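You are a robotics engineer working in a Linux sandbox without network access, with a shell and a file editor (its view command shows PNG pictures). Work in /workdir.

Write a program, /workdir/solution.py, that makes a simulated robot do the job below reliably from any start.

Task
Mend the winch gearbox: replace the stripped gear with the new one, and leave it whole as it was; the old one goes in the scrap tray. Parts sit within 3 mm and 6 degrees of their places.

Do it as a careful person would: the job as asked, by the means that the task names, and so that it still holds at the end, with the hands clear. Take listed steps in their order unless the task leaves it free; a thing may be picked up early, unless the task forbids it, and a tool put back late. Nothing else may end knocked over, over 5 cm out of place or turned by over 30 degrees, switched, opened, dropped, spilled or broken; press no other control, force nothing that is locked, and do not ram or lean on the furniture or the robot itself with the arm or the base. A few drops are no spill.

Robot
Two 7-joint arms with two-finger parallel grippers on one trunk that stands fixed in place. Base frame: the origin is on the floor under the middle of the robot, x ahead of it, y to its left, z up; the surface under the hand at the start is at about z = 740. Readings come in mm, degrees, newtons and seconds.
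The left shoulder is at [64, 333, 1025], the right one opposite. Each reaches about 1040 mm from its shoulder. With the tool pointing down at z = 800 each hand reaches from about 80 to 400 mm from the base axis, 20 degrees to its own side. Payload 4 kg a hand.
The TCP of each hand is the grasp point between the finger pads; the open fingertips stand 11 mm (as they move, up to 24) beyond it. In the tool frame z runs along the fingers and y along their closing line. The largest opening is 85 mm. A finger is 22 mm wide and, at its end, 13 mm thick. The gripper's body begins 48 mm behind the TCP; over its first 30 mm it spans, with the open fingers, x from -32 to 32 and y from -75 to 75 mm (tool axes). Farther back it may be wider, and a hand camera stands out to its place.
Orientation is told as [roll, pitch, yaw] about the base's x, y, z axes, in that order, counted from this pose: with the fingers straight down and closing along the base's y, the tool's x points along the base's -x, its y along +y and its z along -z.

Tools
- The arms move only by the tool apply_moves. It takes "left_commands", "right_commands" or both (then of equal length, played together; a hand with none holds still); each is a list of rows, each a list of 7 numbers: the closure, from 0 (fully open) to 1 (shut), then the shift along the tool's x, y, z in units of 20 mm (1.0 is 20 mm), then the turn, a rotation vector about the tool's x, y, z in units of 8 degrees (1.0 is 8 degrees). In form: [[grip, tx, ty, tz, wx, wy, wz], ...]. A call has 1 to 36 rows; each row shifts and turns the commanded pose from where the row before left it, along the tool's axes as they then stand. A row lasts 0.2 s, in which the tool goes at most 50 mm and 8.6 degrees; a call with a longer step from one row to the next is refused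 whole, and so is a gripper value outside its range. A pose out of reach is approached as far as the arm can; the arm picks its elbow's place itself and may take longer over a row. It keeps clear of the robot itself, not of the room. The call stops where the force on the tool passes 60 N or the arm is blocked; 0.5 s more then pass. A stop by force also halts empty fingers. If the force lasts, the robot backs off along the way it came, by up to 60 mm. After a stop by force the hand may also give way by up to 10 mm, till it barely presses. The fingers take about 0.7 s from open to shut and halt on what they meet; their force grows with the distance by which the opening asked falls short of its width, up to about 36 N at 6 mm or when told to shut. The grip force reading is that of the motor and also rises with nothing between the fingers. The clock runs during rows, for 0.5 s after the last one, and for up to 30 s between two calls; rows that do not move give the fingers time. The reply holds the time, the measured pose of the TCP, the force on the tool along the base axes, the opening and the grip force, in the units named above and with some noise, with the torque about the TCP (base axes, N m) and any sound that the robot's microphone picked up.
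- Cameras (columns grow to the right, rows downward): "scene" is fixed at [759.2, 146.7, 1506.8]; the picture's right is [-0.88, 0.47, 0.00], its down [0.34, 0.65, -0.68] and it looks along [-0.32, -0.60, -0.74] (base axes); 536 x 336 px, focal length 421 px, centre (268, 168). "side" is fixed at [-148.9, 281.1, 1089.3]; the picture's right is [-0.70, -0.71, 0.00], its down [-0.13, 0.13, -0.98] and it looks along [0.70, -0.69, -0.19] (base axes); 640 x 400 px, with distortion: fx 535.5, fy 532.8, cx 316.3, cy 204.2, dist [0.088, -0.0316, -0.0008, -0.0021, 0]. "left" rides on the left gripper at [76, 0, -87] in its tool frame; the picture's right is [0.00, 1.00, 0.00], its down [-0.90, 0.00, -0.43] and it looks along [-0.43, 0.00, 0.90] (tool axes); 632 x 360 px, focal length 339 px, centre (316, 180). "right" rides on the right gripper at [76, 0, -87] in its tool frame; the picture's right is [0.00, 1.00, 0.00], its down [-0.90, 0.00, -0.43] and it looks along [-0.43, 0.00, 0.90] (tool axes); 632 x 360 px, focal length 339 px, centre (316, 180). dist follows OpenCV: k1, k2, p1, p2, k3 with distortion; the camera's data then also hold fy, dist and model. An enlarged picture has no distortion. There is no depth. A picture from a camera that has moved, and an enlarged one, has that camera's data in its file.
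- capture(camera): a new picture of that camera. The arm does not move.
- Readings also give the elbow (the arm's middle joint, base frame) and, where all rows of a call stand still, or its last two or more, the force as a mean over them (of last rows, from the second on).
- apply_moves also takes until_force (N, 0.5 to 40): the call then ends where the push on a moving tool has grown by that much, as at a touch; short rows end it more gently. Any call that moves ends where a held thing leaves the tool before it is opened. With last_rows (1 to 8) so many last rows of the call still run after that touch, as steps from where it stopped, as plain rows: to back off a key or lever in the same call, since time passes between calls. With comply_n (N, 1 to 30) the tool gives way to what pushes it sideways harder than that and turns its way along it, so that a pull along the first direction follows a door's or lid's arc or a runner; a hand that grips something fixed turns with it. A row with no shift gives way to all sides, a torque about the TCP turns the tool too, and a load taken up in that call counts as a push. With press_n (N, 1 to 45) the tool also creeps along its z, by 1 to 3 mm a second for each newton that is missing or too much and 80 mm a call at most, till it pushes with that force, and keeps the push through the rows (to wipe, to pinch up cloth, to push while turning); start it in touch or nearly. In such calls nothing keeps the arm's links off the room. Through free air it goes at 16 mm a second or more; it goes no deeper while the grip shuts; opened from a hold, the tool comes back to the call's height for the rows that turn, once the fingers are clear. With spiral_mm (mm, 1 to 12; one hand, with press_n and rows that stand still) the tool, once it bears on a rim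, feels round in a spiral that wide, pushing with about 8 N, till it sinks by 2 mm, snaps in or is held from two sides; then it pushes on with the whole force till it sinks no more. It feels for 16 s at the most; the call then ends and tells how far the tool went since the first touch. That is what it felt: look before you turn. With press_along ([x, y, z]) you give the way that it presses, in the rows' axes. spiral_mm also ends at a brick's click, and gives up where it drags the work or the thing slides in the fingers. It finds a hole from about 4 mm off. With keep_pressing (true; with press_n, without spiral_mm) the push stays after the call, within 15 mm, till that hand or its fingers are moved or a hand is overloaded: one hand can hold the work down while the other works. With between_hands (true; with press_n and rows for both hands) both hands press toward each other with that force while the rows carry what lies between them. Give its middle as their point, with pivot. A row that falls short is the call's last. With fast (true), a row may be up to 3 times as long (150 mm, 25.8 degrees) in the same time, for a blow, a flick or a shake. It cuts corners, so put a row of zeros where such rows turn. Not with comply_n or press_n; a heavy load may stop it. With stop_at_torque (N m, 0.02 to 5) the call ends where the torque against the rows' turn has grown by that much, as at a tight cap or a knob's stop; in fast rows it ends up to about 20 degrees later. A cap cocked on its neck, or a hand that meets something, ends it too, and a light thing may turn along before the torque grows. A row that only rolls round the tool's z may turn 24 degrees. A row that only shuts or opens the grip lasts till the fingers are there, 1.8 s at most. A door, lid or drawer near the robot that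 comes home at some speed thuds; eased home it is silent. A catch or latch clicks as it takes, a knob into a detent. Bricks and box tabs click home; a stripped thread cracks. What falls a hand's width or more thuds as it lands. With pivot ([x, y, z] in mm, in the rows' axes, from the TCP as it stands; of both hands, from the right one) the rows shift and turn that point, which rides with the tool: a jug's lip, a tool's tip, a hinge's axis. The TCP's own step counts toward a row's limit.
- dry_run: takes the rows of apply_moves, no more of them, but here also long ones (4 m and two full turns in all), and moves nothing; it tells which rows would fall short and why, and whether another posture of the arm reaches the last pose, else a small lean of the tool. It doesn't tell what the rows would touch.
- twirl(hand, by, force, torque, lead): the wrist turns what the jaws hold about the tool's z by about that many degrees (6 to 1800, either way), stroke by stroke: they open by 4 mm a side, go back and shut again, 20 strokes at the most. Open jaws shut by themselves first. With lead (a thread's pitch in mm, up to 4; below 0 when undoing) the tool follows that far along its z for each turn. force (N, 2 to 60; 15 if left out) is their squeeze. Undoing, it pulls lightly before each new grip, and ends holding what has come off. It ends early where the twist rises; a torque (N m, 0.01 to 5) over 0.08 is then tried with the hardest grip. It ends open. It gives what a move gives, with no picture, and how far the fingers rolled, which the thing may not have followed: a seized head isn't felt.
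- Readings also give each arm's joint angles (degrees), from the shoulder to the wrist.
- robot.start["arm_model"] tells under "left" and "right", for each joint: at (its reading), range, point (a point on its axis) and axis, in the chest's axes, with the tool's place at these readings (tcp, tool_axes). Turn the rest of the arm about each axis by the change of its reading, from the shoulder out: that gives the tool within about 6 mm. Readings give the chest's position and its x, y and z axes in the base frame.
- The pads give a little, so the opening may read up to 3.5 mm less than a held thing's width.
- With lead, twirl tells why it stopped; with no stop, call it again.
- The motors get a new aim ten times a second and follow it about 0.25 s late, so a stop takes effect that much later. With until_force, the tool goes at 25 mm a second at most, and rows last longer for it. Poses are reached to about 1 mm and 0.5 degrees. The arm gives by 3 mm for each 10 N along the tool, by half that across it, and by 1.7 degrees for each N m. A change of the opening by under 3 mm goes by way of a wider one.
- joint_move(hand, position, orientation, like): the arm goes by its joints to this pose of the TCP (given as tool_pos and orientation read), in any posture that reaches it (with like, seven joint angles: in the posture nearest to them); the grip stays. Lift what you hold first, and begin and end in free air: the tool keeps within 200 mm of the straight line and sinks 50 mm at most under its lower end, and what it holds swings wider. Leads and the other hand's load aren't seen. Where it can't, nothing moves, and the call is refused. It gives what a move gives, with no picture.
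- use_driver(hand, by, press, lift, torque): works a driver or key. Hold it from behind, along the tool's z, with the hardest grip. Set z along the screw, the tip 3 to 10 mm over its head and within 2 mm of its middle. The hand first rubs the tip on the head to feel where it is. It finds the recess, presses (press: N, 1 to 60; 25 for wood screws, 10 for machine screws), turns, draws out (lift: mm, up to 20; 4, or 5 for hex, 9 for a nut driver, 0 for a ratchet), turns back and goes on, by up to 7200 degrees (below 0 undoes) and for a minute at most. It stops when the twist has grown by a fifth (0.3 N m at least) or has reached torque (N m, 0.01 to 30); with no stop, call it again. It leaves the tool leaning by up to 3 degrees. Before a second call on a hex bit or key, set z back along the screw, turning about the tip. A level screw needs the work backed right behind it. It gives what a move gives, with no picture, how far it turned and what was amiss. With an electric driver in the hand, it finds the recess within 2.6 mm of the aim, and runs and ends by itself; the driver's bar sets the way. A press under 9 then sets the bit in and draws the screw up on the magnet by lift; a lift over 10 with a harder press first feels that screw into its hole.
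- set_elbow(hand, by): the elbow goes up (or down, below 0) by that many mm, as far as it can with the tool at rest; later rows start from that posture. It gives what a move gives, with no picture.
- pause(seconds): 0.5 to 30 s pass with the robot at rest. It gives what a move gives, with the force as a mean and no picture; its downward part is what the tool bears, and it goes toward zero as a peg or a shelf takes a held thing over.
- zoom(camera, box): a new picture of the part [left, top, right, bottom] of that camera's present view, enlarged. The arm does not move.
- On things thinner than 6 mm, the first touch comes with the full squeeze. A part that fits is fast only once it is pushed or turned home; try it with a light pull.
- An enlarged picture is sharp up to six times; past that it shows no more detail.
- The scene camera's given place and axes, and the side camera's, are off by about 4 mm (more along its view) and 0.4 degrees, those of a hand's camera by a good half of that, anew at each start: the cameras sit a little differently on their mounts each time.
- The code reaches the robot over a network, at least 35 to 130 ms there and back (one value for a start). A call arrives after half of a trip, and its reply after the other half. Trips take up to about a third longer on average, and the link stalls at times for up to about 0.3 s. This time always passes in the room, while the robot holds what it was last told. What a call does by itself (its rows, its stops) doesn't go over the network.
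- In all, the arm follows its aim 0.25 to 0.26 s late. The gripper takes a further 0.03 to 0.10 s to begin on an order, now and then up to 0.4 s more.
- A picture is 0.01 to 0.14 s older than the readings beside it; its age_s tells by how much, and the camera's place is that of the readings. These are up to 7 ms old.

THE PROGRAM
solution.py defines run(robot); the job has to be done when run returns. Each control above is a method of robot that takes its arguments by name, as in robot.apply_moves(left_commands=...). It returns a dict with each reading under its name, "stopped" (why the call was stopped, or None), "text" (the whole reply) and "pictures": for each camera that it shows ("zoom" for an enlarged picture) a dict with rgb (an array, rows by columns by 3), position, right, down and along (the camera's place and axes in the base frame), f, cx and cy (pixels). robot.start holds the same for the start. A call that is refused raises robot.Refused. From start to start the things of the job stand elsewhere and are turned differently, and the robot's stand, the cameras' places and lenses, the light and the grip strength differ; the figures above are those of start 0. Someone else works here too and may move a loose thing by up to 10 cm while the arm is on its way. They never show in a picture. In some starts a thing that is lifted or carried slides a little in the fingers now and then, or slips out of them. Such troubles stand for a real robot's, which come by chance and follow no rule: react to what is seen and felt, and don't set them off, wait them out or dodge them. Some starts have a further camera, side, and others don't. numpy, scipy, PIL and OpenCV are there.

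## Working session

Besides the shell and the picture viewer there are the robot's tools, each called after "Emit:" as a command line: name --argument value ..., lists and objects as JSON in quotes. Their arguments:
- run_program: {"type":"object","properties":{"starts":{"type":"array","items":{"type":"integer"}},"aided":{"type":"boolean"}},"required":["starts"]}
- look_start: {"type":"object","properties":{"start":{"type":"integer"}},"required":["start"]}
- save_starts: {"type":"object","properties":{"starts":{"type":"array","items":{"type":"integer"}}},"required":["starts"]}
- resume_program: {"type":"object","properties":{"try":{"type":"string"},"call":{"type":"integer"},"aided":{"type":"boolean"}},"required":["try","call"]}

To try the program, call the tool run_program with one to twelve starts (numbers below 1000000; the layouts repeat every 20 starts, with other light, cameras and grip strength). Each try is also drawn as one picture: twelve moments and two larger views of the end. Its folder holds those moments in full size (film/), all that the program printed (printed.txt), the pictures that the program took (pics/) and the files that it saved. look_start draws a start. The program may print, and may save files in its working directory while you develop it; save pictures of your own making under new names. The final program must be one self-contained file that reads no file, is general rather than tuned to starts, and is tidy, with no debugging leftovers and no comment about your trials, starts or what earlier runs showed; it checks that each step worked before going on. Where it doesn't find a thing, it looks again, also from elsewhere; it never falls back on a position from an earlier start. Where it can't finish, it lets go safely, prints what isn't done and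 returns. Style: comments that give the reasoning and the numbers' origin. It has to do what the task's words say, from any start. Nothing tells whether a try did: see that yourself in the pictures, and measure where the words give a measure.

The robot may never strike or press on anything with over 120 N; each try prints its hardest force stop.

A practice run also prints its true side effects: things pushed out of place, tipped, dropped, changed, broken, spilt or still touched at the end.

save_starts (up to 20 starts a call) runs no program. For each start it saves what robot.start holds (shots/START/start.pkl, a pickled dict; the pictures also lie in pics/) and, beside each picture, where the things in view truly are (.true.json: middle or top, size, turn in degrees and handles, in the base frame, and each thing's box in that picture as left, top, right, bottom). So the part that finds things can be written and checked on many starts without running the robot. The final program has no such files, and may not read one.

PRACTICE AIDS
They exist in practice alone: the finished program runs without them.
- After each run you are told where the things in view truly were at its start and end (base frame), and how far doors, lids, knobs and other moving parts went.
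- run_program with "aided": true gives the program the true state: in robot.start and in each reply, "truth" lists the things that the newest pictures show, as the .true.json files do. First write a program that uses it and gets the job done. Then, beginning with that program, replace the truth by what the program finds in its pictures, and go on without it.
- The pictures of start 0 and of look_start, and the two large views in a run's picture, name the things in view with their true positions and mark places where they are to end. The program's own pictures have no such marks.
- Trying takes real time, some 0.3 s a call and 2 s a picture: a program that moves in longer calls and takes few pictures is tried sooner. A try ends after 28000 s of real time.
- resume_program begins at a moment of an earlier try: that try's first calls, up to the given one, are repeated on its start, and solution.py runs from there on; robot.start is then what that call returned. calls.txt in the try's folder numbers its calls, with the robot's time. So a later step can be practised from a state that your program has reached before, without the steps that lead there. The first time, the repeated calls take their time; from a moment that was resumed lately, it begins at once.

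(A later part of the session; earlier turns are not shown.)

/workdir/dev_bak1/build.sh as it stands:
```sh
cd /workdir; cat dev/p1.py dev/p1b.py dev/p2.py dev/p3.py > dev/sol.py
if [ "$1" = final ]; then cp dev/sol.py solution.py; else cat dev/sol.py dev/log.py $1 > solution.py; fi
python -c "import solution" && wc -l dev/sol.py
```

Emit:
run_program --starts '[1000,1001,1002,1003,1004,1005,1006,1007,1008,1009,1010,1011]'

```text
start 1000: the program ran to its end; ended at 216 s after 126 calls; force stops 0; side effects: none; picture: runs/032_start1000/film.png
truly, at the start (base frame, mm): new gear middle [376.0, -359.0, 751.0], turned 163.0 degrees; gearbox cover middle [538.0, -442.0, 800.0], turned -90.0 degrees; stripped gear middle [538.0, -428.0, 790.0], turned -90.0 degrees; scrap tray top [353.0, -488.0, 744.0], turned 45.0 degrees; scrap tray middle [353.0, -488.0, 751.0], turned 45.0 degrees; folded orange t-shirt middle [405.0, -202.0, 771.0], turned -89.0 degrees; folded orange t-shirt middle [408.0, -198.0, 750.0], turned -91.0 degrees; microfiber cloth middle [594.0, -54.0, 759.0]
truly, at the end (base frame, mm): new gear middle [538.0, -429.0, 790.0], turned 158.0 degrees; gearbox cover middle [538.0, -442.0, 800.0], turned -90.0 degrees; stripped gear middle [353.0, -490.0, 755.0], turned -86.0 degrees; scrap tray top [353.0, -488.0, 744.0], turned 45.0 degrees; scrap tray middle [353.0, -488.0, 751.0], turned 45.0 degrees; folded orange t-shirt middle [405.0, -202.0, 771.0], turned -89.0 degrees; folded orange t-shirt middle [408.0, -198.0, 750.0], turned -91.0 degrees
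The gearbox is mended.

start 1001: the program ran to its end; ended at 400 s after 223 calls; force stops 0; side effects: none; picture: runs/032_start1001/film.png
truly, at the start (base frame, mm): new gear middle [532.0, -450.0, 751.0], turned -6.0 degrees; gearbox cover middle [638.0, -442.0, 800.0], turned -90.0 degrees; stripped gear middle [638.0, -428.0, 790.0], turned -90.0 degrees; scrap tray top [422.0, -430.0, 744.0], turned -95.0 degrees; folded orange t-shirt middle [505.0, -202.0, 771.0], turned -89.0 degrees; scrap tray middle [422.0, -430.0, 751.0], turned -95.0 degrees; folded orange t-shirt middle [508.0, -198.0, 750.0], turned -91.0 degrees; microfiber cloth middle [694.0, -54.0, 759.0]
truly, at the end (base frame, mm): new gear middle [638.0, -428.0, 790.0], turned -7.0 degrees; gearbox cover middle [638.0, -442.0, 800.0], turned -90.0 degrees; stripped gear middle [420.0, -431.0, 755.0], turned -86.0 degrees; scrap tray top [422.0, -430.0, 744.0], turned -95.0 degrees; scrap tray middle [422.0, -430.0, 751.0], turned -95.0 degrees; folded orange t-shirt middle [503.0, -202.0, 771.0], turned -89.0 degrees; folded orange t-shirt middle [508.0, -198.0, 750.0], turned -91.0 degrees
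The gearbox is mended.

start 1002: the program ran to its end; ended at 212 s after 124 calls; force stops 0; side effects: none; picture: runs/032_start1002/film.png
truly, at the start (base frame, mm): new gear middle [528.0, -438.0, 751.0], turned 50.0 degrees; gearbox cover middle [638.0, -492.0, 800.0], turned -90.0 degrees; stripped gear middle [638.0, -478.0, 790.0], turned -90.0 degrees; scrap tray top [470.0, -534.0, 744.0], turned 2.0 degrees; scrap tray middle [470.0, -534.0, 751.0], turned 2.0 degrees; folded orange t-shirt middle [505.0, -252.0, 771.0], turned -89.0 degrees; microfiber cloth middle [694.0, -104.0, 759.0]; folded orange t-shirt middle [508.0, -248.0, 750.0], turned -91.0 degrees; scrap cup middle [858.0, -88.0, 770.0], turned -100.0 degrees
truly, at the end (base frame, mm): new gear middle [639.0, -478.0, 790.0], turned 49.0 degrees; gearbox cover middle [638.0, -492.0, 800.0], turned -90.0 degrees; stripped gear middle [467.0, -537.0, 755.0], turned -86.0 degrees; scrap tray top [470.0, -534.0, 744.0], turned 2.0 degrees; scrap tray middle [470.0, -534.0, 751.0], turned 2.0 degrees; folded orange t-shirt middle [505.0, -252.0, 771.0], turned -89.0 degrees; folded orange t-shirt middle [508.0, -248.0, 750.0], turned -91.0 degrees; microfiber cloth middle [694.0, -104.0, 759.0]; cloth tray middle [723.0, 433.0, 752.0], turned -90.0 degrees
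The gearbox is mended.

start 1003: the program ran to its end; ended at 255 s after 147 calls; force stops 0; side effects: none; picture: runs/032_start1003/film.png
truly, at the start (base frame, mm): new gear middle [533.0, -263.0, 751.0], turned 163.0 degrees; gearbox cover middle [638.0, -342.0, 800.0], turned -90.0 degrees; stripped gear middle [638.0, -328.0, 790.0], turned -90.0 degrees; scrap tray top [468.0, -396.0, 744.0], turned -92.0 degrees; folded orange t-shirt middle [505.0, -102.0, 771.0], turned -89.0 degrees; folded orange t-shirt middle [508.0, -98.0, 750.0], turned -91.0 degrees; scrap tray middle [468.0, -396.0, 751.0], turned -92.0 degrees; microfiber cloth middle [694.0, 46.0, 759.0]
truly, at the end (base frame, mm): new gear middle [638.0, -329.0, 790.0], turned 156.0 degrees; gearbox cover middle [638.0, -343.0, 800.0], turned -90.0 degrees; stripped gear middle [468.0, -399.0, 755.0], turned -81.0 degrees; scrap tray top [468.0, -396.0, 744.0], turned -92.0 degrees; scrap tray middle [468.0, -396.0, 751.0], turned -92.0 degrees; folded orange t-shirt middle [505.0, -102.0, 771.0], turned -89.0 degrees; folded orange t-shirt middle [508.0, -98.0, 750.0], turned -91.0 degrees; microfiber cloth middle [694.0, 46.0, 759.0]
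The gearbox is mended.

start 1004: the program ran to its end; ended at 214 s after 124 calls; force stops 0; side effects: none; picture: runs/032_start1004/film.png
truly, at the start (base frame, mm): new gear middle [434.0, -418.0, 751.0], turned -95.0 degrees; gearbox cover middle [538.0, -492.0, 800.0], turned -90.0 degrees; stripped gear middle [538.0, -478.0, 790.0], turned -90.0 degrees; scrap tray top [399.0, -545.0, 744.0], turned -95.0 degrees; scrap tray middle [399.0, -545.0, 751.0], turned -95.0 degrees; folded orange t-shirt middle [405.0, -252.0, 771.0], turned -89.0 degrees; microfiber cloth middle [594.0, -104.0, 759.0]; folded orange t-shirt middle [408.0, -248.0, 750.0], turned -91.0 degrees
truly, at the end (base frame, mm): new gear middle [538.0, -479.0, 790.0], turned -104.0 degrees; gearbox cover middle [538.0, -493.0, 800.0], turned -90.0 degrees; stripped gear middle [396.0, -547.0, 755.0], turned -86.0 degrees; scrap tray top [399.0, -545.0, 744.0], turned -95.0 degrees; scrap tray middle [399.0, -545.0, 751.0], turned -95.0 degrees; folded orange t-shirt middle [405.0, -252.0, 771.0], turned -89.0 degrees; folded orange t-shirt middle [408.0, -248.0, 750.0], turned -91.0 degrees
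The gearbox is mended.

start 1005: the program ran to its end; ended at 257 s after 149 calls; force stops 0; side effects: none; picture: runs/032_start1005/film.png
truly, at the start (base frame, mm): new gear middle [542.0, -444.0, 751.0], turned -84.0 degrees; gearbox cover middle [688.0, -492.0, 800.0], turned -90.0 degrees; stripped gear middle [688.0, -478.0, 790.0], turned -90.0 degrees; scrap tray top [527.0, -547.0, 744.0], turned 118.0 degrees; scrap tray middle [527.0, -547.0, 751.0], turned 118.0 degrees; folded orange t-shirt middle [555.0, -252.0, 771.0], turned -89.0 degrees
truly, at the end (base frame, mm): new gear middle [688.0, -478.0, 790.0], turned -89.0 degrees; gearbox cover middle [688.0, -492.0, 800.0], turned -90.0 degrees; stripped gear middle [527.0, -549.0, 755.0], turned -86.0 degrees; scrap tray top [527.0, -547.0, 744.0], turned 118.0 degrees; scrap tray middle [527.0, -547.0, 751.0], turned 118.0 degrees; folded orange t-shirt middle [555.0, -252.0, 771.0], turned -89.0 degrees; folded orange t-shirt middle [558.0, -248.0, 750.0], turned -91.0 degrees
The gearbox is mended.

start 1006: the program ran to its end; ended at 235 s after 131 calls; force stops 0; side effects: none; picture: runs/032_start1006/film.png
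truly, at the start (base frame, mm): new gear middle [449.0, -473.0, 751.0], turned -123.0 degrees; gearbox cover middle [538.0, -392.0, 800.0], turned -90.0 degrees; stripped gear middle [538.0, -378.0, 790.0], turned -90.0 degrees; scrap tray top [321.0, -421.0, 744.0], turned 144.0 degrees; folded orange t-shirt middle [405.0, -152.0, 771.0], turned -89.0 degrees; folded orange t-shirt middle [408.0, -148.0, 750.0], turned -91.0 degrees; scrap tray middle [321.0, -421.0, 751.0], turned 144.0 degrees; microfiber cloth middle [594.0, -4.0, 759.0]; scrap cup middle [758.0, 12.0, 770.0], turned -100.0 degrees
truly, at the end (base frame, mm): new gear middle [538.0, -378.0, 790.0], turned -159.0 degrees; gearbox cover middle [538.0, -393.0, 800.0], turned -90.0 degrees; stripped gear middle [320.0, -421.0, 755.0], turned -74.0 degrees; scrap tray top [321.0, -421.0, 744.0], turned 144.0 degrees; scrap tray middle [321.0, -421.0, 751.0], turned 144.0 degrees; folded orange t-shirt middle [405.0, -152.0, 771.0], turned -89.0 degrees; folded orange t-shirt middle [408.0, -148.0, 750.0], turned -91.0 degrees; microfiber cloth middle [594.0, -4.0, 759.0]
The gearbox is mended.

start 1007: the program ran to its end; ended at 240 s after 135 calls; force stops 0; side effects: none; picture: runs/032_start1007/film.png
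truly, at the start (base frame, mm): new gear middle [392.0, -487.0, 751.0], turned 153.0 degrees; gearbox cover middle [538.0, -392.0, 800.0], turned -90.0 degrees; stripped gear middle [538.0, -378.0, 790.0], turned -90.0 degrees; scrap tray top [386.0, -374.0, 744.0], turned 157.0 degrees; scrap tray middle [386.0, -374.0, 751.0], turned 157.0 degrees; folded orange t-shirt middle [405.0, -152.0, 771.0], turned -89.0 degrees; folded orange t-shirt middle [408.0, -148.0, 750.0], turned -91.0 degrees; microfiber cloth middle [594.0, -4.0, 759.0]; scrap cup middle [758.0, 12.0, 770.0], turned -100.0 degrees
truly, at the end (base frame, mm): new gear middle [538.0, -379.0, 790.0], turned -76.0 degrees; gearbox cover middle [538.0, -392.0, 800.0], turned -90.0 degrees; stripped gear middle [384.0, -372.0, 755.0], turned -86.0 degrees; scrap tray top [386.0, -374.0, 744.0], turned 157.0 degrees; scrap tray middle [386.0, -374.0, 751.0], turned 157.0 degrees; folded orange t-shirt middle [405.0, -152.0, 771.0], turned -89.0 degrees; folded orange t-shirt middle [408.0, -148.0, 750.0], turned -91.0 degrees; microfiber cloth middle [594.0, -4.0, 759.0]
The gearbox is mended.

start 1008: the program ran to its end; ended at 272 s after 154 calls; force stops 0; side effects: none; picture: runs/032_start1008/film.png
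truly, at the start (base frame, mm): new gear middle [411.0, -405.0, 751.0], turned -16.0 degrees; gearbox cover middle [588.0, -442.0, 800.0], turned -90.0 degrees; stripped gear middle [588.0, -428.0, 790.0], turned -90.0 degrees; scrap tray top [442.0, -495.0, 744.0], turned -84.0 degrees; microfiber cloth middle [644.0, -54.0, 759.0]; folded orange t-shirt middle [455.0, -202.0, 771.0], turned -89.0 degrees; scrap tray middle [442.0, -495.0, 751.0], turned -84.0 degrees; folded orange t-shirt middle [458.0, -198.0, 750.0], turned -91.0 degrees; scrap cup middle [808.0, -38.0, 770.0], turned -100.0 degrees
truly, at the end (base frame, mm): new gear middle [588.0, -428.0, 790.0], turned -21.0 degrees; gearbox cover middle [588.0, -442.0, 800.0], turned -90.0 degrees; stripped gear middle [442.0, -496.0, 755.0], turned -86.0 degrees; scrap tray top [442.0, -495.0, 744.0], turned -84.0 degrees; scrap tray middle [442.0, -495.0, 751.0], turned -84.0 degrees; folded orange t-shirt middle [455.0, -202.0, 771.0], turned -89.0 degrees; folded orange t-shirt middle [458.0, -198.0, 750.0], turned -91.0 degrees; cloth tray middle [673.0, 483.0, 752.0], turned -90.0 degrees
The gearbox is mended.

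start 1009: the program ran to its end; ended at 414 s after 225 calls; force stops 0; side effects: none; picture: runs/032_start1009/film.png
truly, at the start (base frame, mm): new gear middle [462.0, -326.0, 751.0], turned 176.0 degrees; gearbox cover middle [538.0, -342.0, 800.0], turned -90.0 degrees; stripped gear middle [538.0, -328.0, 790.0], turned -90.0 degrees; scrap tray top [331.0, -319.0, 744.0], turned -121.0 degrees; scrap tray middle [331.0, -319.0, 751.0], turned -121.0 degrees; microfiber cloth middle [594.0, 46.0, 759.0]; folded orange t-shirt middle [405.0, -102.0, 771.0], turned -89.0 degrees; folded orange t-shirt middle [408.0, -98.0, 750.0], turned -91.0 degrees; scrap cup middle [758.0, 62.0, 770.0], turned -100.0 degrees; gearbox leaflet middle [811.0, -228.0, 873.0], turned -88.0 degrees
truly, at the end (base frame, mm): new gear middle [538.0, -329.0, 790.0], turned 173.0 degrees; gearbox cover middle [538.0, -343.0, 800.0], turned -90.0 degrees; stripped gear middle [330.0, -319.0, 755.0], turned -76.0 degrees; scrap tray top [331.0, -319.0, 744.0], turned -121.0 degrees; scrap tray middle [331.0, -319.0, 751.0], turned -121.0 degrees; folded orange t-shirt middle [405.0, -102.0, 771.0], turned -89.0 degrees; folded orange t-shirt middle [408.0, -98.0, 750.0], turned -91.0 degrees; microfiber cloth middle [594.0, 46.0, 759.0]; scrap cup middle [758.0, 62.0, 770.0], turned -100.0 degrees
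The gearbox is mended.

start 1010: the program ran to its end; ended at 230 s after 135 calls; force stops 0; side effects: none; picture: runs/032_start1010/film.png
truly, at the start (base frame, mm): new gear middle [347.0, -343.0, 751.0], turned -23.0 degrees; gearbox cover middle [588.0, -342.0, 800.0], turned -90.0 degrees; stripped gear middle [588.0, -328.0, 790.0], turned -90.0 degrees; scrap tray top [463.0, -319.0, 744.0], turned -177.0 degrees; folded orange t-shirt middle [455.0, -102.0, 771.0], turned -89.0 degrees; folded orange t-shirt middle [458.0, -98.0, 750.0], turned -91.0 degrees; scrap tray middle [463.0, -319.0, 751.0], turned -177.0 degrees; microfiber cloth middle [644.0, 46.0, 759.0]
truly, at the end (base frame, mm): new gear middle [588.0, -328.0, 790.0], turned -21.0 degrees; gearbox cover middle [588.0, -343.0, 800.0], turned -90.0 degrees; stripped gear middle [460.0, -320.0, 755.0], turned -86.0 degrees; scrap tray top [463.0, -319.0, 744.0], turned -177.0 degrees; scrap tray middle [463.0, -319.0, 751.0], turned -177.0 degrees; folded orange t-shirt middle [455.0, -102.0, 771.0], turned -89.0 degrees; folded orange t-shirt middle [458.0, -98.0, 750.0], turned -91.0 degrees; microfiber cloth middle [644.0, 46.0, 759.0]; gearbox leaflet middle [841.0, -211.0, 873.0], turned -86.0 degrees
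The gearbox is mended.

start 1011: the program ran to its end; ended at 218 s after 126 calls; force stops 0; side effects: none; picture: runs/032_start1011/film.png
truly, at the start (base frame, mm): new gear middle [516.0, -556.0, 751.0], turned -22.0 degrees; gearbox cover middle [588.0, -492.0, 800.0], turned -90.0 degrees; stripped gear middle [588.0, -478.0, 790.0], turned -90.0 degrees; scrap tray top [403.0, -466.0, 744.0], turned -34.0 degrees; folded orange t-shirt middle [455.0, -252.0, 771.0], turned -89.0 degrees; folded orange t-shirt middle [458.0, -248.0, 750.0], turned -91.0 degrees; scrap tray middle [403.0, -466.0, 751.0], turned -34.0 degrees; microfiber cloth middle [644.0, -104.0, 759.0]
truly, at the end (base frame, mm): new gear middle [588.0, -479.0, 790.0], turned -23.0 degrees; gearbox cover middle [588.0, -492.0, 800.0], turned -90.0 degrees; stripped gear middle [402.0, -466.0, 755.0], turned -86.0 degrees; scrap tray top [403.0, -466.0, 744.0], turned -34.0 degrees; scrap tray middle [403.0, -466.0, 751.0], turned -34.0 degrees; folded orange t-shirt middle [455.0, -252.0, 771.0], turned -89.0 degrees; folded orange t-shirt middle [458.0, -248.0, 750.0], turned -91.0 degrees
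The gearbox is mended.
```

View /workdir/runs/032_start1001/film.png

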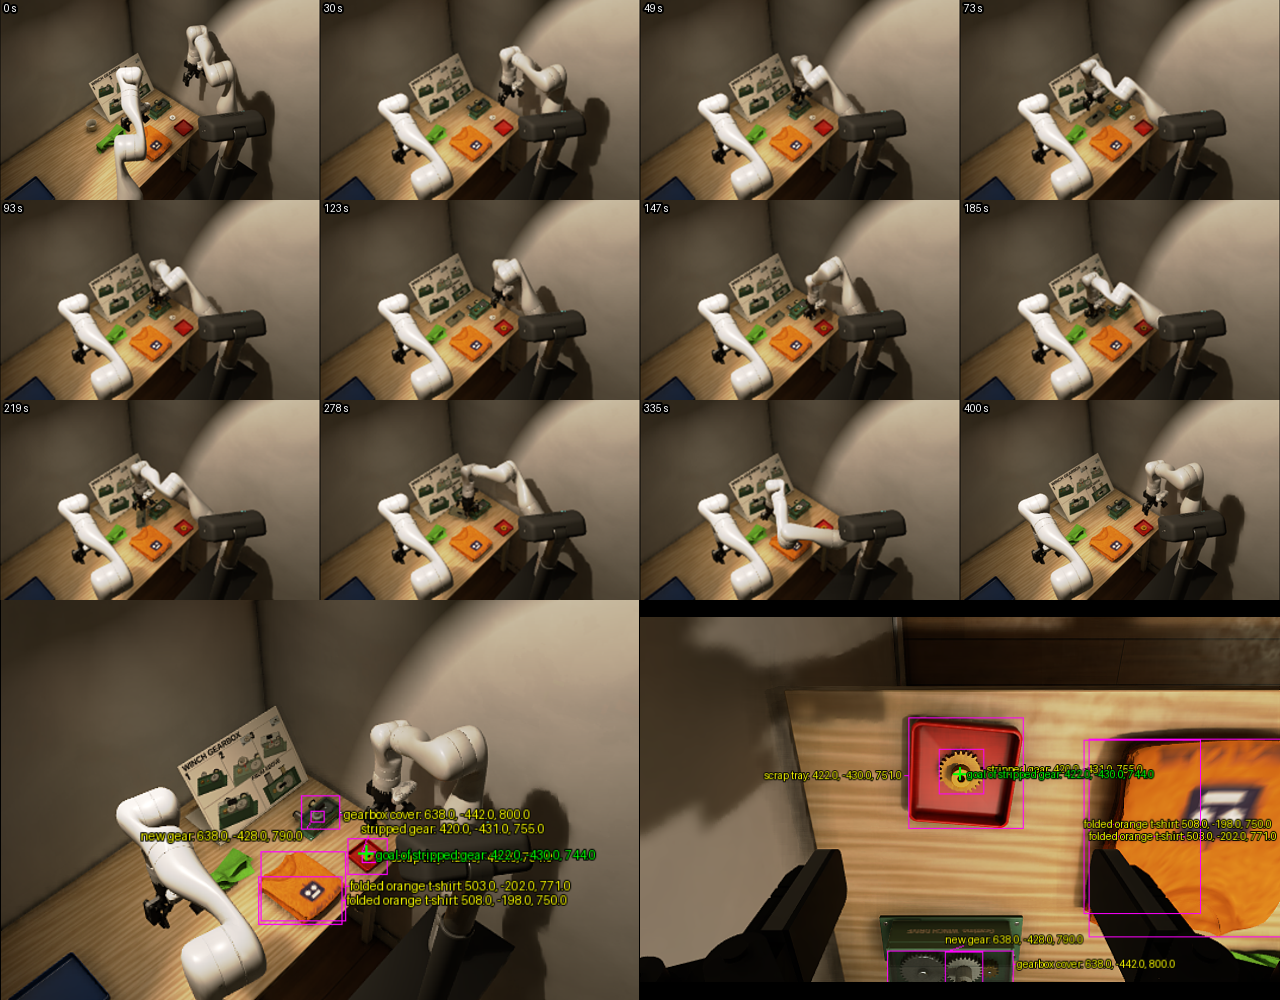

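```bash
cd /workdir; ls runs/032_start1001; cat runs/032_start1001/printed.txt; cut -c1-170 runs/032_start1001/calls.txt | sed -n 1,230p
```

```text
calls.txt
film
film.png
pics
printed.txt
solution.py
The gearbox is mended.
1 2.4 s apply_moves
2 5.0 s apply_moves
3 6.9 s apply_moves
4 7.0 s capture
5 7.8 s zoom
6 11.6 s apply_moves
7 11.6 s zoom
8 15.6 s apply_moves
9 15.7 s zoom
10 19.3 s apply_moves
11 19.3 s zoom
12 21.9 s apply_moves
13 22.0 s zoom
14 24.5 s apply_moves
15 24.6 s zoom
16 25.9 s apply_moves
17 30.1 s apply_moves
18 30.1 s capture
19 34.4 s apply_moves
20 34.5 s zoom
21 37.1 s apply_moves
22 37.1 s zoom
23 39.3 s apply_moves
24 42.5 s apply_moves
25 42.5 s capture
26 42.7 s dry_run
27 43.9 s apply_moves
28 47.2 s apply_moves
29 47.3 s zoom
30 48.9 s apply_moves
31 51.1 s apply_moves
32 52.2 s apply_moves
33 54.0 s apply_moves
34 54.6 s dry_run
35 58.4 s apply_moves
36 61.4 s apply_moves
37 62.3 s apply_moves
38 64.0 s apply_moves
39 67.0 s apply_moves
40 67.1 s zoom
41 68.4 s set_elbow
42 71.0 s apply_moves
43 71.0 s zoom
44 73.0 s apply_moves
45 77.8 s apply_moves
46 77.9 s capture
47 81.9 s apply_moves
48 82.0 s zoom
49 84.5 s apply_moves
50 84.6 s zoom
51 87.6 s dry_run
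52 89.0 s apply_moves
53 91.3 s apply_moves
54 91.4 s zoom
55 93.0 s apply_moves
56 95.2 s apply_moves
57 96.1 s apply_moves
58 97.8 s apply_moves
59 98.0 s dry_run
60 101.6 s apply_moves
61 101.6 s capture
62 104.5 s apply_moves
63 107.6 s apply_moves
64 108.6 s apply_moves
65 110.3 s apply_moves
66 111.7 s apply_moves
67 115.4 s apply_moves
68 115.5 s capture
69 116.5 s apply_moves
70 119.1 s apply_moves
71 119.2 s capture
72 123.0 s apply_moves
73 123.1 s zoom
74 125.9 s apply_moves
75 126.0 s zoom
76 129.1 s apply_moves
77 129.2 s zoom
78 131.4 s set_elbow
79 133.9 s apply_moves
80 134.0 s zoom
81 138.5 s dry_run
82 139.8 s apply_moves
83 142.8 s apply_moves
84 142.8 s zoom
85 144.5 s apply_moves
86 146.6 s apply_moves
87 147.6 s apply_moves
88 149.3 s apply_moves
89 152.7 s apply_moves
90 152.8 s zoom
91 154.3 s apply_moves
92 155.5 s apply_moves
93 159.1 s apply_moves
94 160.0 s apply_moves
95 161.8 s apply_moves
96 164.5 s apply_moves
97 164.7 s zoom
98 167.2 s apply_moves
99 167.3 s zoom
100 172.7 s apply_moves
101 172.7 s zoom
102 175.5 s apply_moves
103 175.6 s zoom
104 176.7 s dry_run
105 177.6 s apply_moves
106 180.2 s apply_moves
107 180.3 s zoom
108 181.9 s apply_moves
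109 184.0 s apply_moves
110 185.0 s apply_moves
111 186.7 s apply_moves
112 189.8 s apply_moves
113 190.8 s apply_moves
114 192.5 s apply_moves
115 193.9 s apply_moves
116 196.4 s apply_moves
117 196.5 s capture
118 199.3 s apply_moves
119 199.4 s zoom
120 202.4 s apply_moves
121 202.4 s zoom
122 205.3 s apply_moves
123 205.3 s zoom
124 206.8 s set_elbow
125 209.4 s apply_moves
126 209.5 s zoom
127 217.6 s dry_run
128 218.9 s apply_moves
129 222.9 s apply_moves
130 223.0 s zoom
131 224.6 s apply_moves
132 226.7 s apply_moves
133 227.7 s apply_moves
134 229.4 s apply_moves
135 230.1 s dry_run
136 234.6 s apply_moves
137 235.7 s apply_moves
138 237.5 s apply_moves
139 238.9 s apply_moves
140 244.0 s apply_moves
141 244.1 s capture
142 247.5 s apply_moves
143 247.6 s zoom
144 250.6 s apply_moves
145 250.6 s zoom
146 253.3 s apply_moves
147 253.4 s zoom
148 254.8 s set_elbow
149 257.4 s apply_moves
150 257.4 s zoom
151 263.5 s dry_run
152 264.9 s apply_moves
153 267.0 s apply_moves
154 271.6 s apply_moves
155 271.6 s zoom
156 273.2 s apply_moves
157 275.4 s apply_moves
158 276.6 s apply_moves
159 278.3 s apply_moves
160 279.1 s dry_run
161 284.0 s apply_moves
162 287.0 s apply_moves
163 288.0 s apply_moves
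164 289.7 s apply_moves
165 296.3 s apply_moves
166 296.4 s zoom
167 299.0 s apply_moves
168 299.0 s zoom
169 299.9 s dry_run
170 301.1 s apply_moves
171 302.6 s apply_moves
172 307.8 s apply_moves
173 307.9 s zoom
174 309.5 s apply_moves
175 311.6 s apply_moves
176 312.6 s apply_moves
177 314.3 s apply_moves
178 315.0 s dry_run
179 319.8 s apply_moves
180 322.8 s apply_moves
181 323.8 s apply_moves
182 325.5 s apply_moves
183 335.0 s apply_moves
184 335.1 s zoom
185 336.7 s set_elbow
186 339.3 s apply_moves
187 339.4 s zoom
188 341.5 s apply_moves
189 343.7 s set_elbow
190 346.2 s apply_moves
191 346.3 s capture
192 349.5 s apply_moves
193 349.6 s zoom
194 352.6 s apply_moves
195 352.7 s zoom
196 355.3 s apply_moves
197 355.4 s zoom
198 356.9 s set_elbow
199 359.5 s apply_moves
200 359.5 s zoom
201 361.1 s dry_run
202 362.3 s apply_moves
203 363.9 s apply_moves
204 368.0 s apply_moves
205 368.1 s zoom
206 369.7 s apply_moves
207 371.8 s apply_moves
208 373.3 s apply_moves
209 375.0 s apply_moves
210 380.0 s apply_moves
211 380.1 s zoom
212 381.8 s apply_moves
213 382.9 s apply_moves
214 385.6 s apply_moves
215 386.6 s apply_moves
216 388.3 s apply_moves
217 390.9 s apply_moves
218 390.9 s zoom
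219 393.5 s apply_moves
220 393.6 s zoom
221 395.5 s apply_moves
222 399.4 s apply_moves
223 399.5 s capture
```

```bash
cd /workdir && ls runs/032_start1001/film runs/032_start1001/pics | head -80; cat dev/build.sh; ls dev; cat dev/log.py 2>/dev/null | head -80
```

```text
runs/032_start1001/film:
00_0s.png
01_30s.png
02_49s.png
03_73s.png
04_93s.png
05_123s.png
06_147s.png
07_185s.png
08_219s.png
09_278s.png
10_335s.png
11_400s.png

runs/032_start1001/pics:
000_left.json
000_left.png
000_right.json
000_right.png
000_scene.json
000_scene.png
000_side.json
000_side.png
005_right.json
005_right.png
006_zoom.json
006_zoom.png
008_zoom.json
008_zoom.png
011_zoom.json
011_zoom.png
013_zoom.json
013_zoom.png
016_zoom.json
016_zoom.png
018_zoom.json
018_zoom.png
022_right.json
022_right.png
024_zoom.json
024_zoom.png
027_zoom.json
027_zoom.png
031_right.json
031_right.png
035_zoom.json
035_zoom.png
050_zoom.json
050_zoom.png
053_zoom.json
053_zoom.png
057_right.json
057_right.png
060_zoom.json
060_zoom.png
062_zoom.json
062_zoom.png
067_zoom.json
067_zoom.png
076_right.json
076_right.png
085_right.json
085_right.png
088_right.json
088_right.png
091_zoom.json
091_zoom.png
093_zoom.json
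093_zoom.png
095_zoom.json
095_zoom.png
099_zoom.json
099_zoom.png
104_zoom.json
104_zoom.png
111_zoom.json
111_zoom.png
120_zoom.json
120_zoom.png
122_zoom.json
cd /workdir; cat dev/p1.py dev/p1b.py dev/p2.py dev/p2b.py dev/p3.py > dev/sol.py
if [ "$1" = final ]; then cp dev/sol.py solution.py; else cat dev/sol.py dev/log.py $1 > solution.py; fi
python -c "import solution" && wc -l dev/sol.py
base.py
build.sh
bundle.py
collect1.py
collect2.py
core.py
ds.py
ev.sh
ev2.sh
exp3.py
geo.py
hook.py
hook2.py
log.py
mont.py
mounts.pkl
p1.py
p1b.py
p2.py
p2b.py
p3.py
show.py
sm.sh
sol.py
sub.py
t_a.py
t_b.py
t_c.py
t_cal.py
t_col.py
t_cov.py
t_d.py
t_e.py
t_fit.py
t_fit2.py
t_map.py
t_mask.py
t_near.py
t_park.py
t_search.py
t_sil.py


# ================= DEV ONLY
import pickle, time, traceback, functools
np.set_printoptions(precision=1, suppress=True, linewidth=200)
_L = dict(f=None, n=0, truth={}, t=0, depth=0, job=None)
def log(*a):
    if _L['f'] is None: _L['f'] = open('log.txt', 'w')
    print('%6.1f ' % _L['t'] + ' ' * _L['depth'] + ' '.join(str(x) for x in a), file=_L['f'], flush=True)
def _s(v):
    if isinstance(v, Pose): return f'<{v.t} y{v.yaw:.1f} t{min(v.tilt,180-v.tilt) if v.tilt>150 else v.tilt:.1f}>'
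    if isinstance(v, Part): return v.name
    if isinstance(v, View): return getattr(v, 'name', 'view')
    if isinstance(v, (tuple, list)): return '(' + ','.join(_s(x) for x in v[:4]) + ')'
    if isinstance(v, (float, np.floating)): return '%.2f' % v
    if callable(v): return getattr(v, '__name__', 'f')
    return str(v)[:60] if np.size(v) < 10 else '.'
def _wrap(owner, name, args=True):
    f = owner[name] if isinstance(owner, dict) else getattr(owner, name, None)
    if f is None: return
    @functools.wraps(f)
    def g(*a, **k):
        shown = a if isinstance(owner, dict) else a[1:]
        if not isinstance(owner, dict): log('>', name, *[_s(x) for x in shown])
        _L['depth'] += 1; t0 = time.process_time()
        try: r = f(*a, **k)
        except Setback as e:
            if not hasattr(e, 'seen'): e.seen = 1; log('SETBACK', e)
            raise
        finally: _L['depth'] -= 1
        if r is not None or isinstance(owner, dict): log('<', name, _s(shown[0]) if isinstance(owner, dict) else '', _s(r), 'cpu %.1f' % (time.process_time() - t0))
        return r
    if isinstance(owner, dict): owner[name] = g
    else: setattr(owner, name, g)
for _n in ('find_box', 'calibrate', 'find_table_edge', 'find_tray',  'find_spots', 'fit_teeth', 'fit_silhouette'):
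    if _n in globals(): _wrap(globals(), _n)
for _n in [n for n, f in vars(Job).items() if callable(f) and n not in ('__init__', 'clearance', 'travel', 'route', 'marks', 'stand', 'look', 'overviews', 'tool_for', 'looks_like', 'sightings', 'look_round', 'choose', 'over', 'attempt', 'spot_tray', 'obstacles')]:
    _wrap(Job, _n)
_wrap(Gear, 'fit_teeth')
for _c in (Gear, Cover): _wrap(_c, 'fit_anyhow'); _wrap(_c, 'fit_near')
_refine = refine
def refine(views, outline, pose, sigma, reaches, *a):
    r = _refine(views, outline, pose, sigma, reaches, *a)
    if np.all(np.asarray(sigma) == 1): log('< pregrasp', _s(r))
    if len(sigma) == 6 and sigma[1] == 0.4: log('< held', _s(r), _s(pose))
    return r
_look = Job.look
def _dev_look(self, *a, **k):
    _L['job'] = self
    v = _look(self, *a, **k); _L['n'] += 1; v.name = 'v%02d' % _L['n']
    p = dict(rgb=v.rgb.astype(np.uint8), f=v.f, cx=v.centre[0] + .5, cy=v.centre[1] + .5, tool=(v.tool.t, v.tool.R), gap=self.hand.gap,
             mount=(self.mount.t, self.mount.R), truth=dict(_L['truth']), wood=self.wood, box=self.box and (self.box.t, self.box.R), wall=self.wall)
    pickle.dump(p, open(v.name + '.pkl', 'wb')); log('look', v.name, v.rgb.shape[:2], _s(v.tool))
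    return v
Job.look = _dev_look
class _Spy:
    def __init__(s, r): s.r = r; s.start = r.start; s.Refused = r.Refused; s.note(r.start); s.n = 0
    def note(s, r):
        for t in r.get('truth', None) or []:
            if 'centre' in t:
                o = _L['truth'].get(t['name'])
                if t['name'] in ('new gear', 'scrap tray', 'gearbox cover', 'stripped gear') and (not o or np.linalg.norm(np.subtract(o['centre'], t['centre'])) > 1.5):
                    log('   TRUTH', t['name'], t['centre'], 'yaw', t.get('yaw'), 'tilt', t.get('tilt'))
                _L['truth'][t['name']] = t
    def __getattr__(s, name):
        f = getattr(s.r, name)
        def g(**k):
            r = f(**k); s.n += 1; _L['t'] = r.get('t', _L['t']); s.note(r)
            if name == 'dry_run': log('dry', 'every row is in reach' in r['text'] or r['text'][:150])
            elif 'right_tool_pos' in r and name not in ('capture', 'zoom'):
                o = {a: b for a, b in k.items() if 'commands' not in a and a != 'press_along'}
                j = _L['job']; eg = '' if not j else ' elb %.0f/%.0f' % (r['right_elbow'][1] - j.wall, r['right_elbow'][1] - j.hand.posture(Pose(r['right_tool_pos'], Rotation.from_euler('xyz', r['right_orientation'], degrees=True).as_matrix() @ DOWN))[0][1]) + ' J' + ','.join('%.0f' % a for a in r['right_joint angles'])
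                log('#%d' % s.n, name if name != 'apply_moves' else len(k.get('right_commands', [])), o or '', r['right_tool_pos'], r['right_orientation'], 'F', r['right_contact_force'], 'gap', r['right_finger_gap'], eg,
                    (r['stopped'] or '')[:130], 'REACH ' + r['text'][r['text'].find('out of reach')+44:][:130].split('\n')[0] if 'out of reach' in r['text'] else '', r['text'][-260:].replace('\n', ' ') if 'spiral_mm' in k else '')
            return r
        return g
_run = run
def run(robot):
    try: _run(_Spy(robot))
    except KeyError as e: print('DEV', e); log(traceback.format_exc()[-200:])
```

View /workdir/runs/032_start1009/film.png

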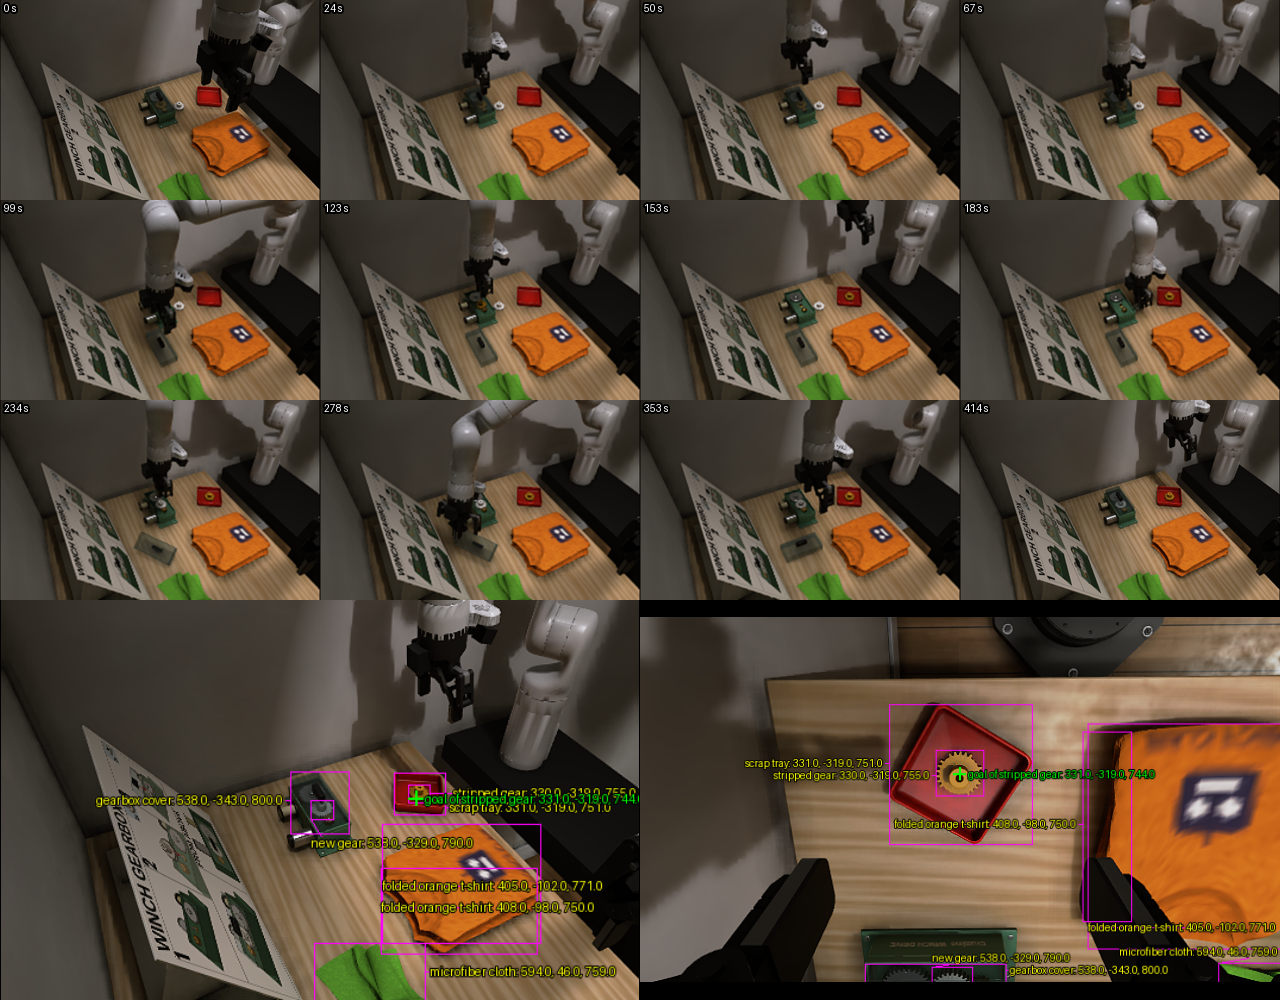

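View /workdir/runs/032_start1001/film/10_335s.png

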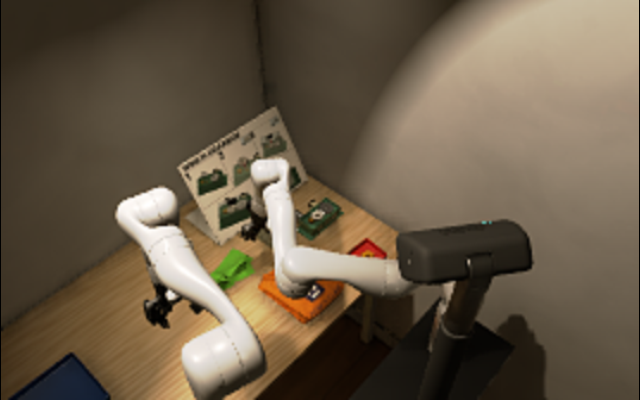

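```bash
cd /workdir && awk '{printf "%s:%s:%s  ", $1,$2,substr($4,1,5)} END{print ""}' runs/032_start1009/calls.txt | fold -w 200; cp solution.py /workdir/dev/clean_032.py
```

```text
1:2.5:apply  2:4.2:set_e  3:9.3:apply  4:16.8:joint  5:18.9:apply  6:19.0:captu  7:20.0:zoom  8:23.6:apply  9:23.8:zoom  10:27.9:apply  11:28.1:zoom  12:31.8:apply  13:32.0:zoom  14:34.7:apply  15:34.
9:zoom  16:37.5:apply  17:37.7:zoom  18:39.1:apply  19:43.0:apply  20:43.2:captu  21:47.1:apply  22:47.2:zoom  23:50.0:apply  24:50.1:zoom  25:52.1:apply  26:55.3:apply  27:55.5:captu  28:55.9:dry_r  
29:57.1:apply  30:58.3:set_e  31:61.7:apply  32:61.9:zoom  33:63.6:apply  34:65.8:apply  35:67.1:apply  36:68.9:apply  37:69.7:dry_r  38:71.4:set_e  39:75.2:apply  40:76.2:apply  41:78.1:apply  42:79.
5:apply  43:82.8:apply  44:83.0:captu  45:84.6:set_e  46:87.6:apply  47:87.8:zoom  48:91.3:apply  49:91.4:zoom  50:94.3:apply  51:94.4:zoom  52:96.3:set_e  53:98.9:apply  54:99.1:zoom  55:102.0:apply 
 56:103.4:set_e  57:108.1:apply  58:108.2:captu  59:112.2:apply  60:112.3:zoom  61:115.0:apply  62:115.2:zoom  63:117.5:dry_r  64:119.2:apply  65:120.7:set_e  66:123.2:apply  67:123.3:zoom  68:125.0:a
pply  69:127.3:apply  70:128.8:apply  71:130.6:apply  72:130.8:dry_r  73:134.5:apply  74:134.6:captu  75:137.6:apply  76:140.6:apply  77:141.7:apply  78:143.6:apply  79:145.0:apply  80:148.7:apply  81
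:148.8:captu  82:150.1:apply  83:152.8:apply  84:152.9:captu  85:156.6:apply  86:156.8:zoom  87:159.7:apply  88:159.9:zoom  89:163.0:apply  90:163.2:zoom  91:164.7:set_e  92:167.4:apply  93:167.6:zoom
  94:172.2:dry_r  95:173.5:apply  96:175.2:set_e  97:178.3:apply  98:178.5:zoom  99:180.2:apply  100:182.6:apply  101:183.8:apply  102:185.7:apply  103:188.9:apply  104:189.1:zoom  105:191.0:apply  10
6:192.2:apply  107:195.8:apply  108:196.8:apply  109:198.7:apply  110:201.5:apply  111:201.7:zoom  112:204.4:apply  113:204.6:zoom  114:210.3:apply  115:210.5:zoom  116:211.6:set_e  117:214.5:apply  1
18:214.7:zoom  119:216.0:dry_r  120:217.2:apply  121:218.7:set_e  122:221.4:apply  123:221.6:zoom  124:223.3:apply  125:225.5:apply  126:227.1:apply  127:229.0:apply  128:230.3:set_e  129:233.5:apply 
 130:234.6:apply  131:236.4:apply  132:238.0:apply  133:240.7:apply  134:240.9:captu  135:244.0:apply  136:244.2:zoom  137:247.5:apply  138:247.7:zoom  139:250.5:apply  140:250.7:zoom  141:252.6:set_e
  142:255.3:apply  143:255.4:zoom  144:263.2:dry_r  145:264.7:apply  146:266.0:set_e  147:269.8:apply  148:270.0:zoom  149:271.7:apply  150:274.0:apply  151:275.2:apply  152:277.1:apply  153:277.9:dry
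_r  154:278.1:dry_r  155:278.2:dry_r  156:280.5:apply  157:285.9:apply  158:289.1:apply  159:290.1:apply  160:292.0:apply  161:299.7:apply  162:299.9:zoom  163:300.9:set_e  164:303.6:apply  165:303.8:
zoom  166:304.7:dry_r  167:305.9:apply  168:307.3:set_e  169:310.0:apply  170:315.0:apply  171:315.2:zoom  172:316.9:apply  173:319.1:apply  174:320.9:apply  175:322.8:apply  176:323.6:dry_r  177:329.
3:apply  178:332.5:apply  179:333.6:apply  180:335.4:apply  181:341.9:apply  182:342.1:zoom  183:343.1:set_e  184:345.8:apply  185:345.9:zoom  186:347.9:apply  187:349.3:set_e  188:351.9:apply  189:35
2.1:captu  190:353.2:set_e  191:356.4:apply  192:356.6:zoom  193:358.4:set_e  194:361.5:apply  195:361.7:zoom  196:364.5:apply  197:364.6:zoom  198:366.2:set_e  199:368.9:apply  200:369.1:zoom  201:37
1.1:dry_r  202:372.4:apply  203:373.7:set_e  204:375.4:apply  205:379.4:apply  206:379.6:zoom  207:381.3:apply  208:383.5:apply  209:384.7:apply  210:386.6:apply  211:391.4:apply  212:391.6:zoom  213:
393.6:apply  214:394.8:apply  215:397.6:apply  216:398.6:apply  217:400.5:apply  218:402.5:set_e  219:405.2:apply  220:405.4:zoom  221:408.1:apply  222:408.2:zoom  223:410.3:apply  224:413.9:apply  22
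5:414.1:captu  
```

```bash
cd /workdir && cat > dev/sheet.py <<'E'
import sys,glob,os,cv2,numpy as np
d,lo,hi=sys.argv[1],int(sys.argv[2]),int(sys.argv[3])
fs=[f for f in sorted(glob.glob(d+'/pics/*.png')) if lo<=int(os.path.basename(f)[:3])<=hi]
W,H=256,170; cols=6
ims=[]
for f in fs:
    im=cv2.imread(f); s=min(W/im.shape[1],H/im.shape[0]); im=cv2.resize(im,None,fx=s,fy=s,interpolation=cv2.INTER_AREA)
    c=np.zeros((H,W,3),np.uint8); c[:im.shape[0],:im.shape[1]]=im[:H,:W]
    cv2.putText(c,os.path.basename(f)[:-4],(3,14),0,0.5,(0,255,255),1); ims.append(c)
while len(ims)%cols: ims.append(np.zeros((H,W,3),np.uint8))
cv2.imwrite(sys.argv[4],np.vstack([np.hstack(ims[i:i+cols]) for i in range(0,len(ims),cols)]))
print(len(fs))
E
python dev/sheet.py runs/032_start1001 120 999 /tmp/s1001.png; python dev/sheet.py runs/032_start1009 30 999 /tmp/s1009.png
```

```text
32
47
```

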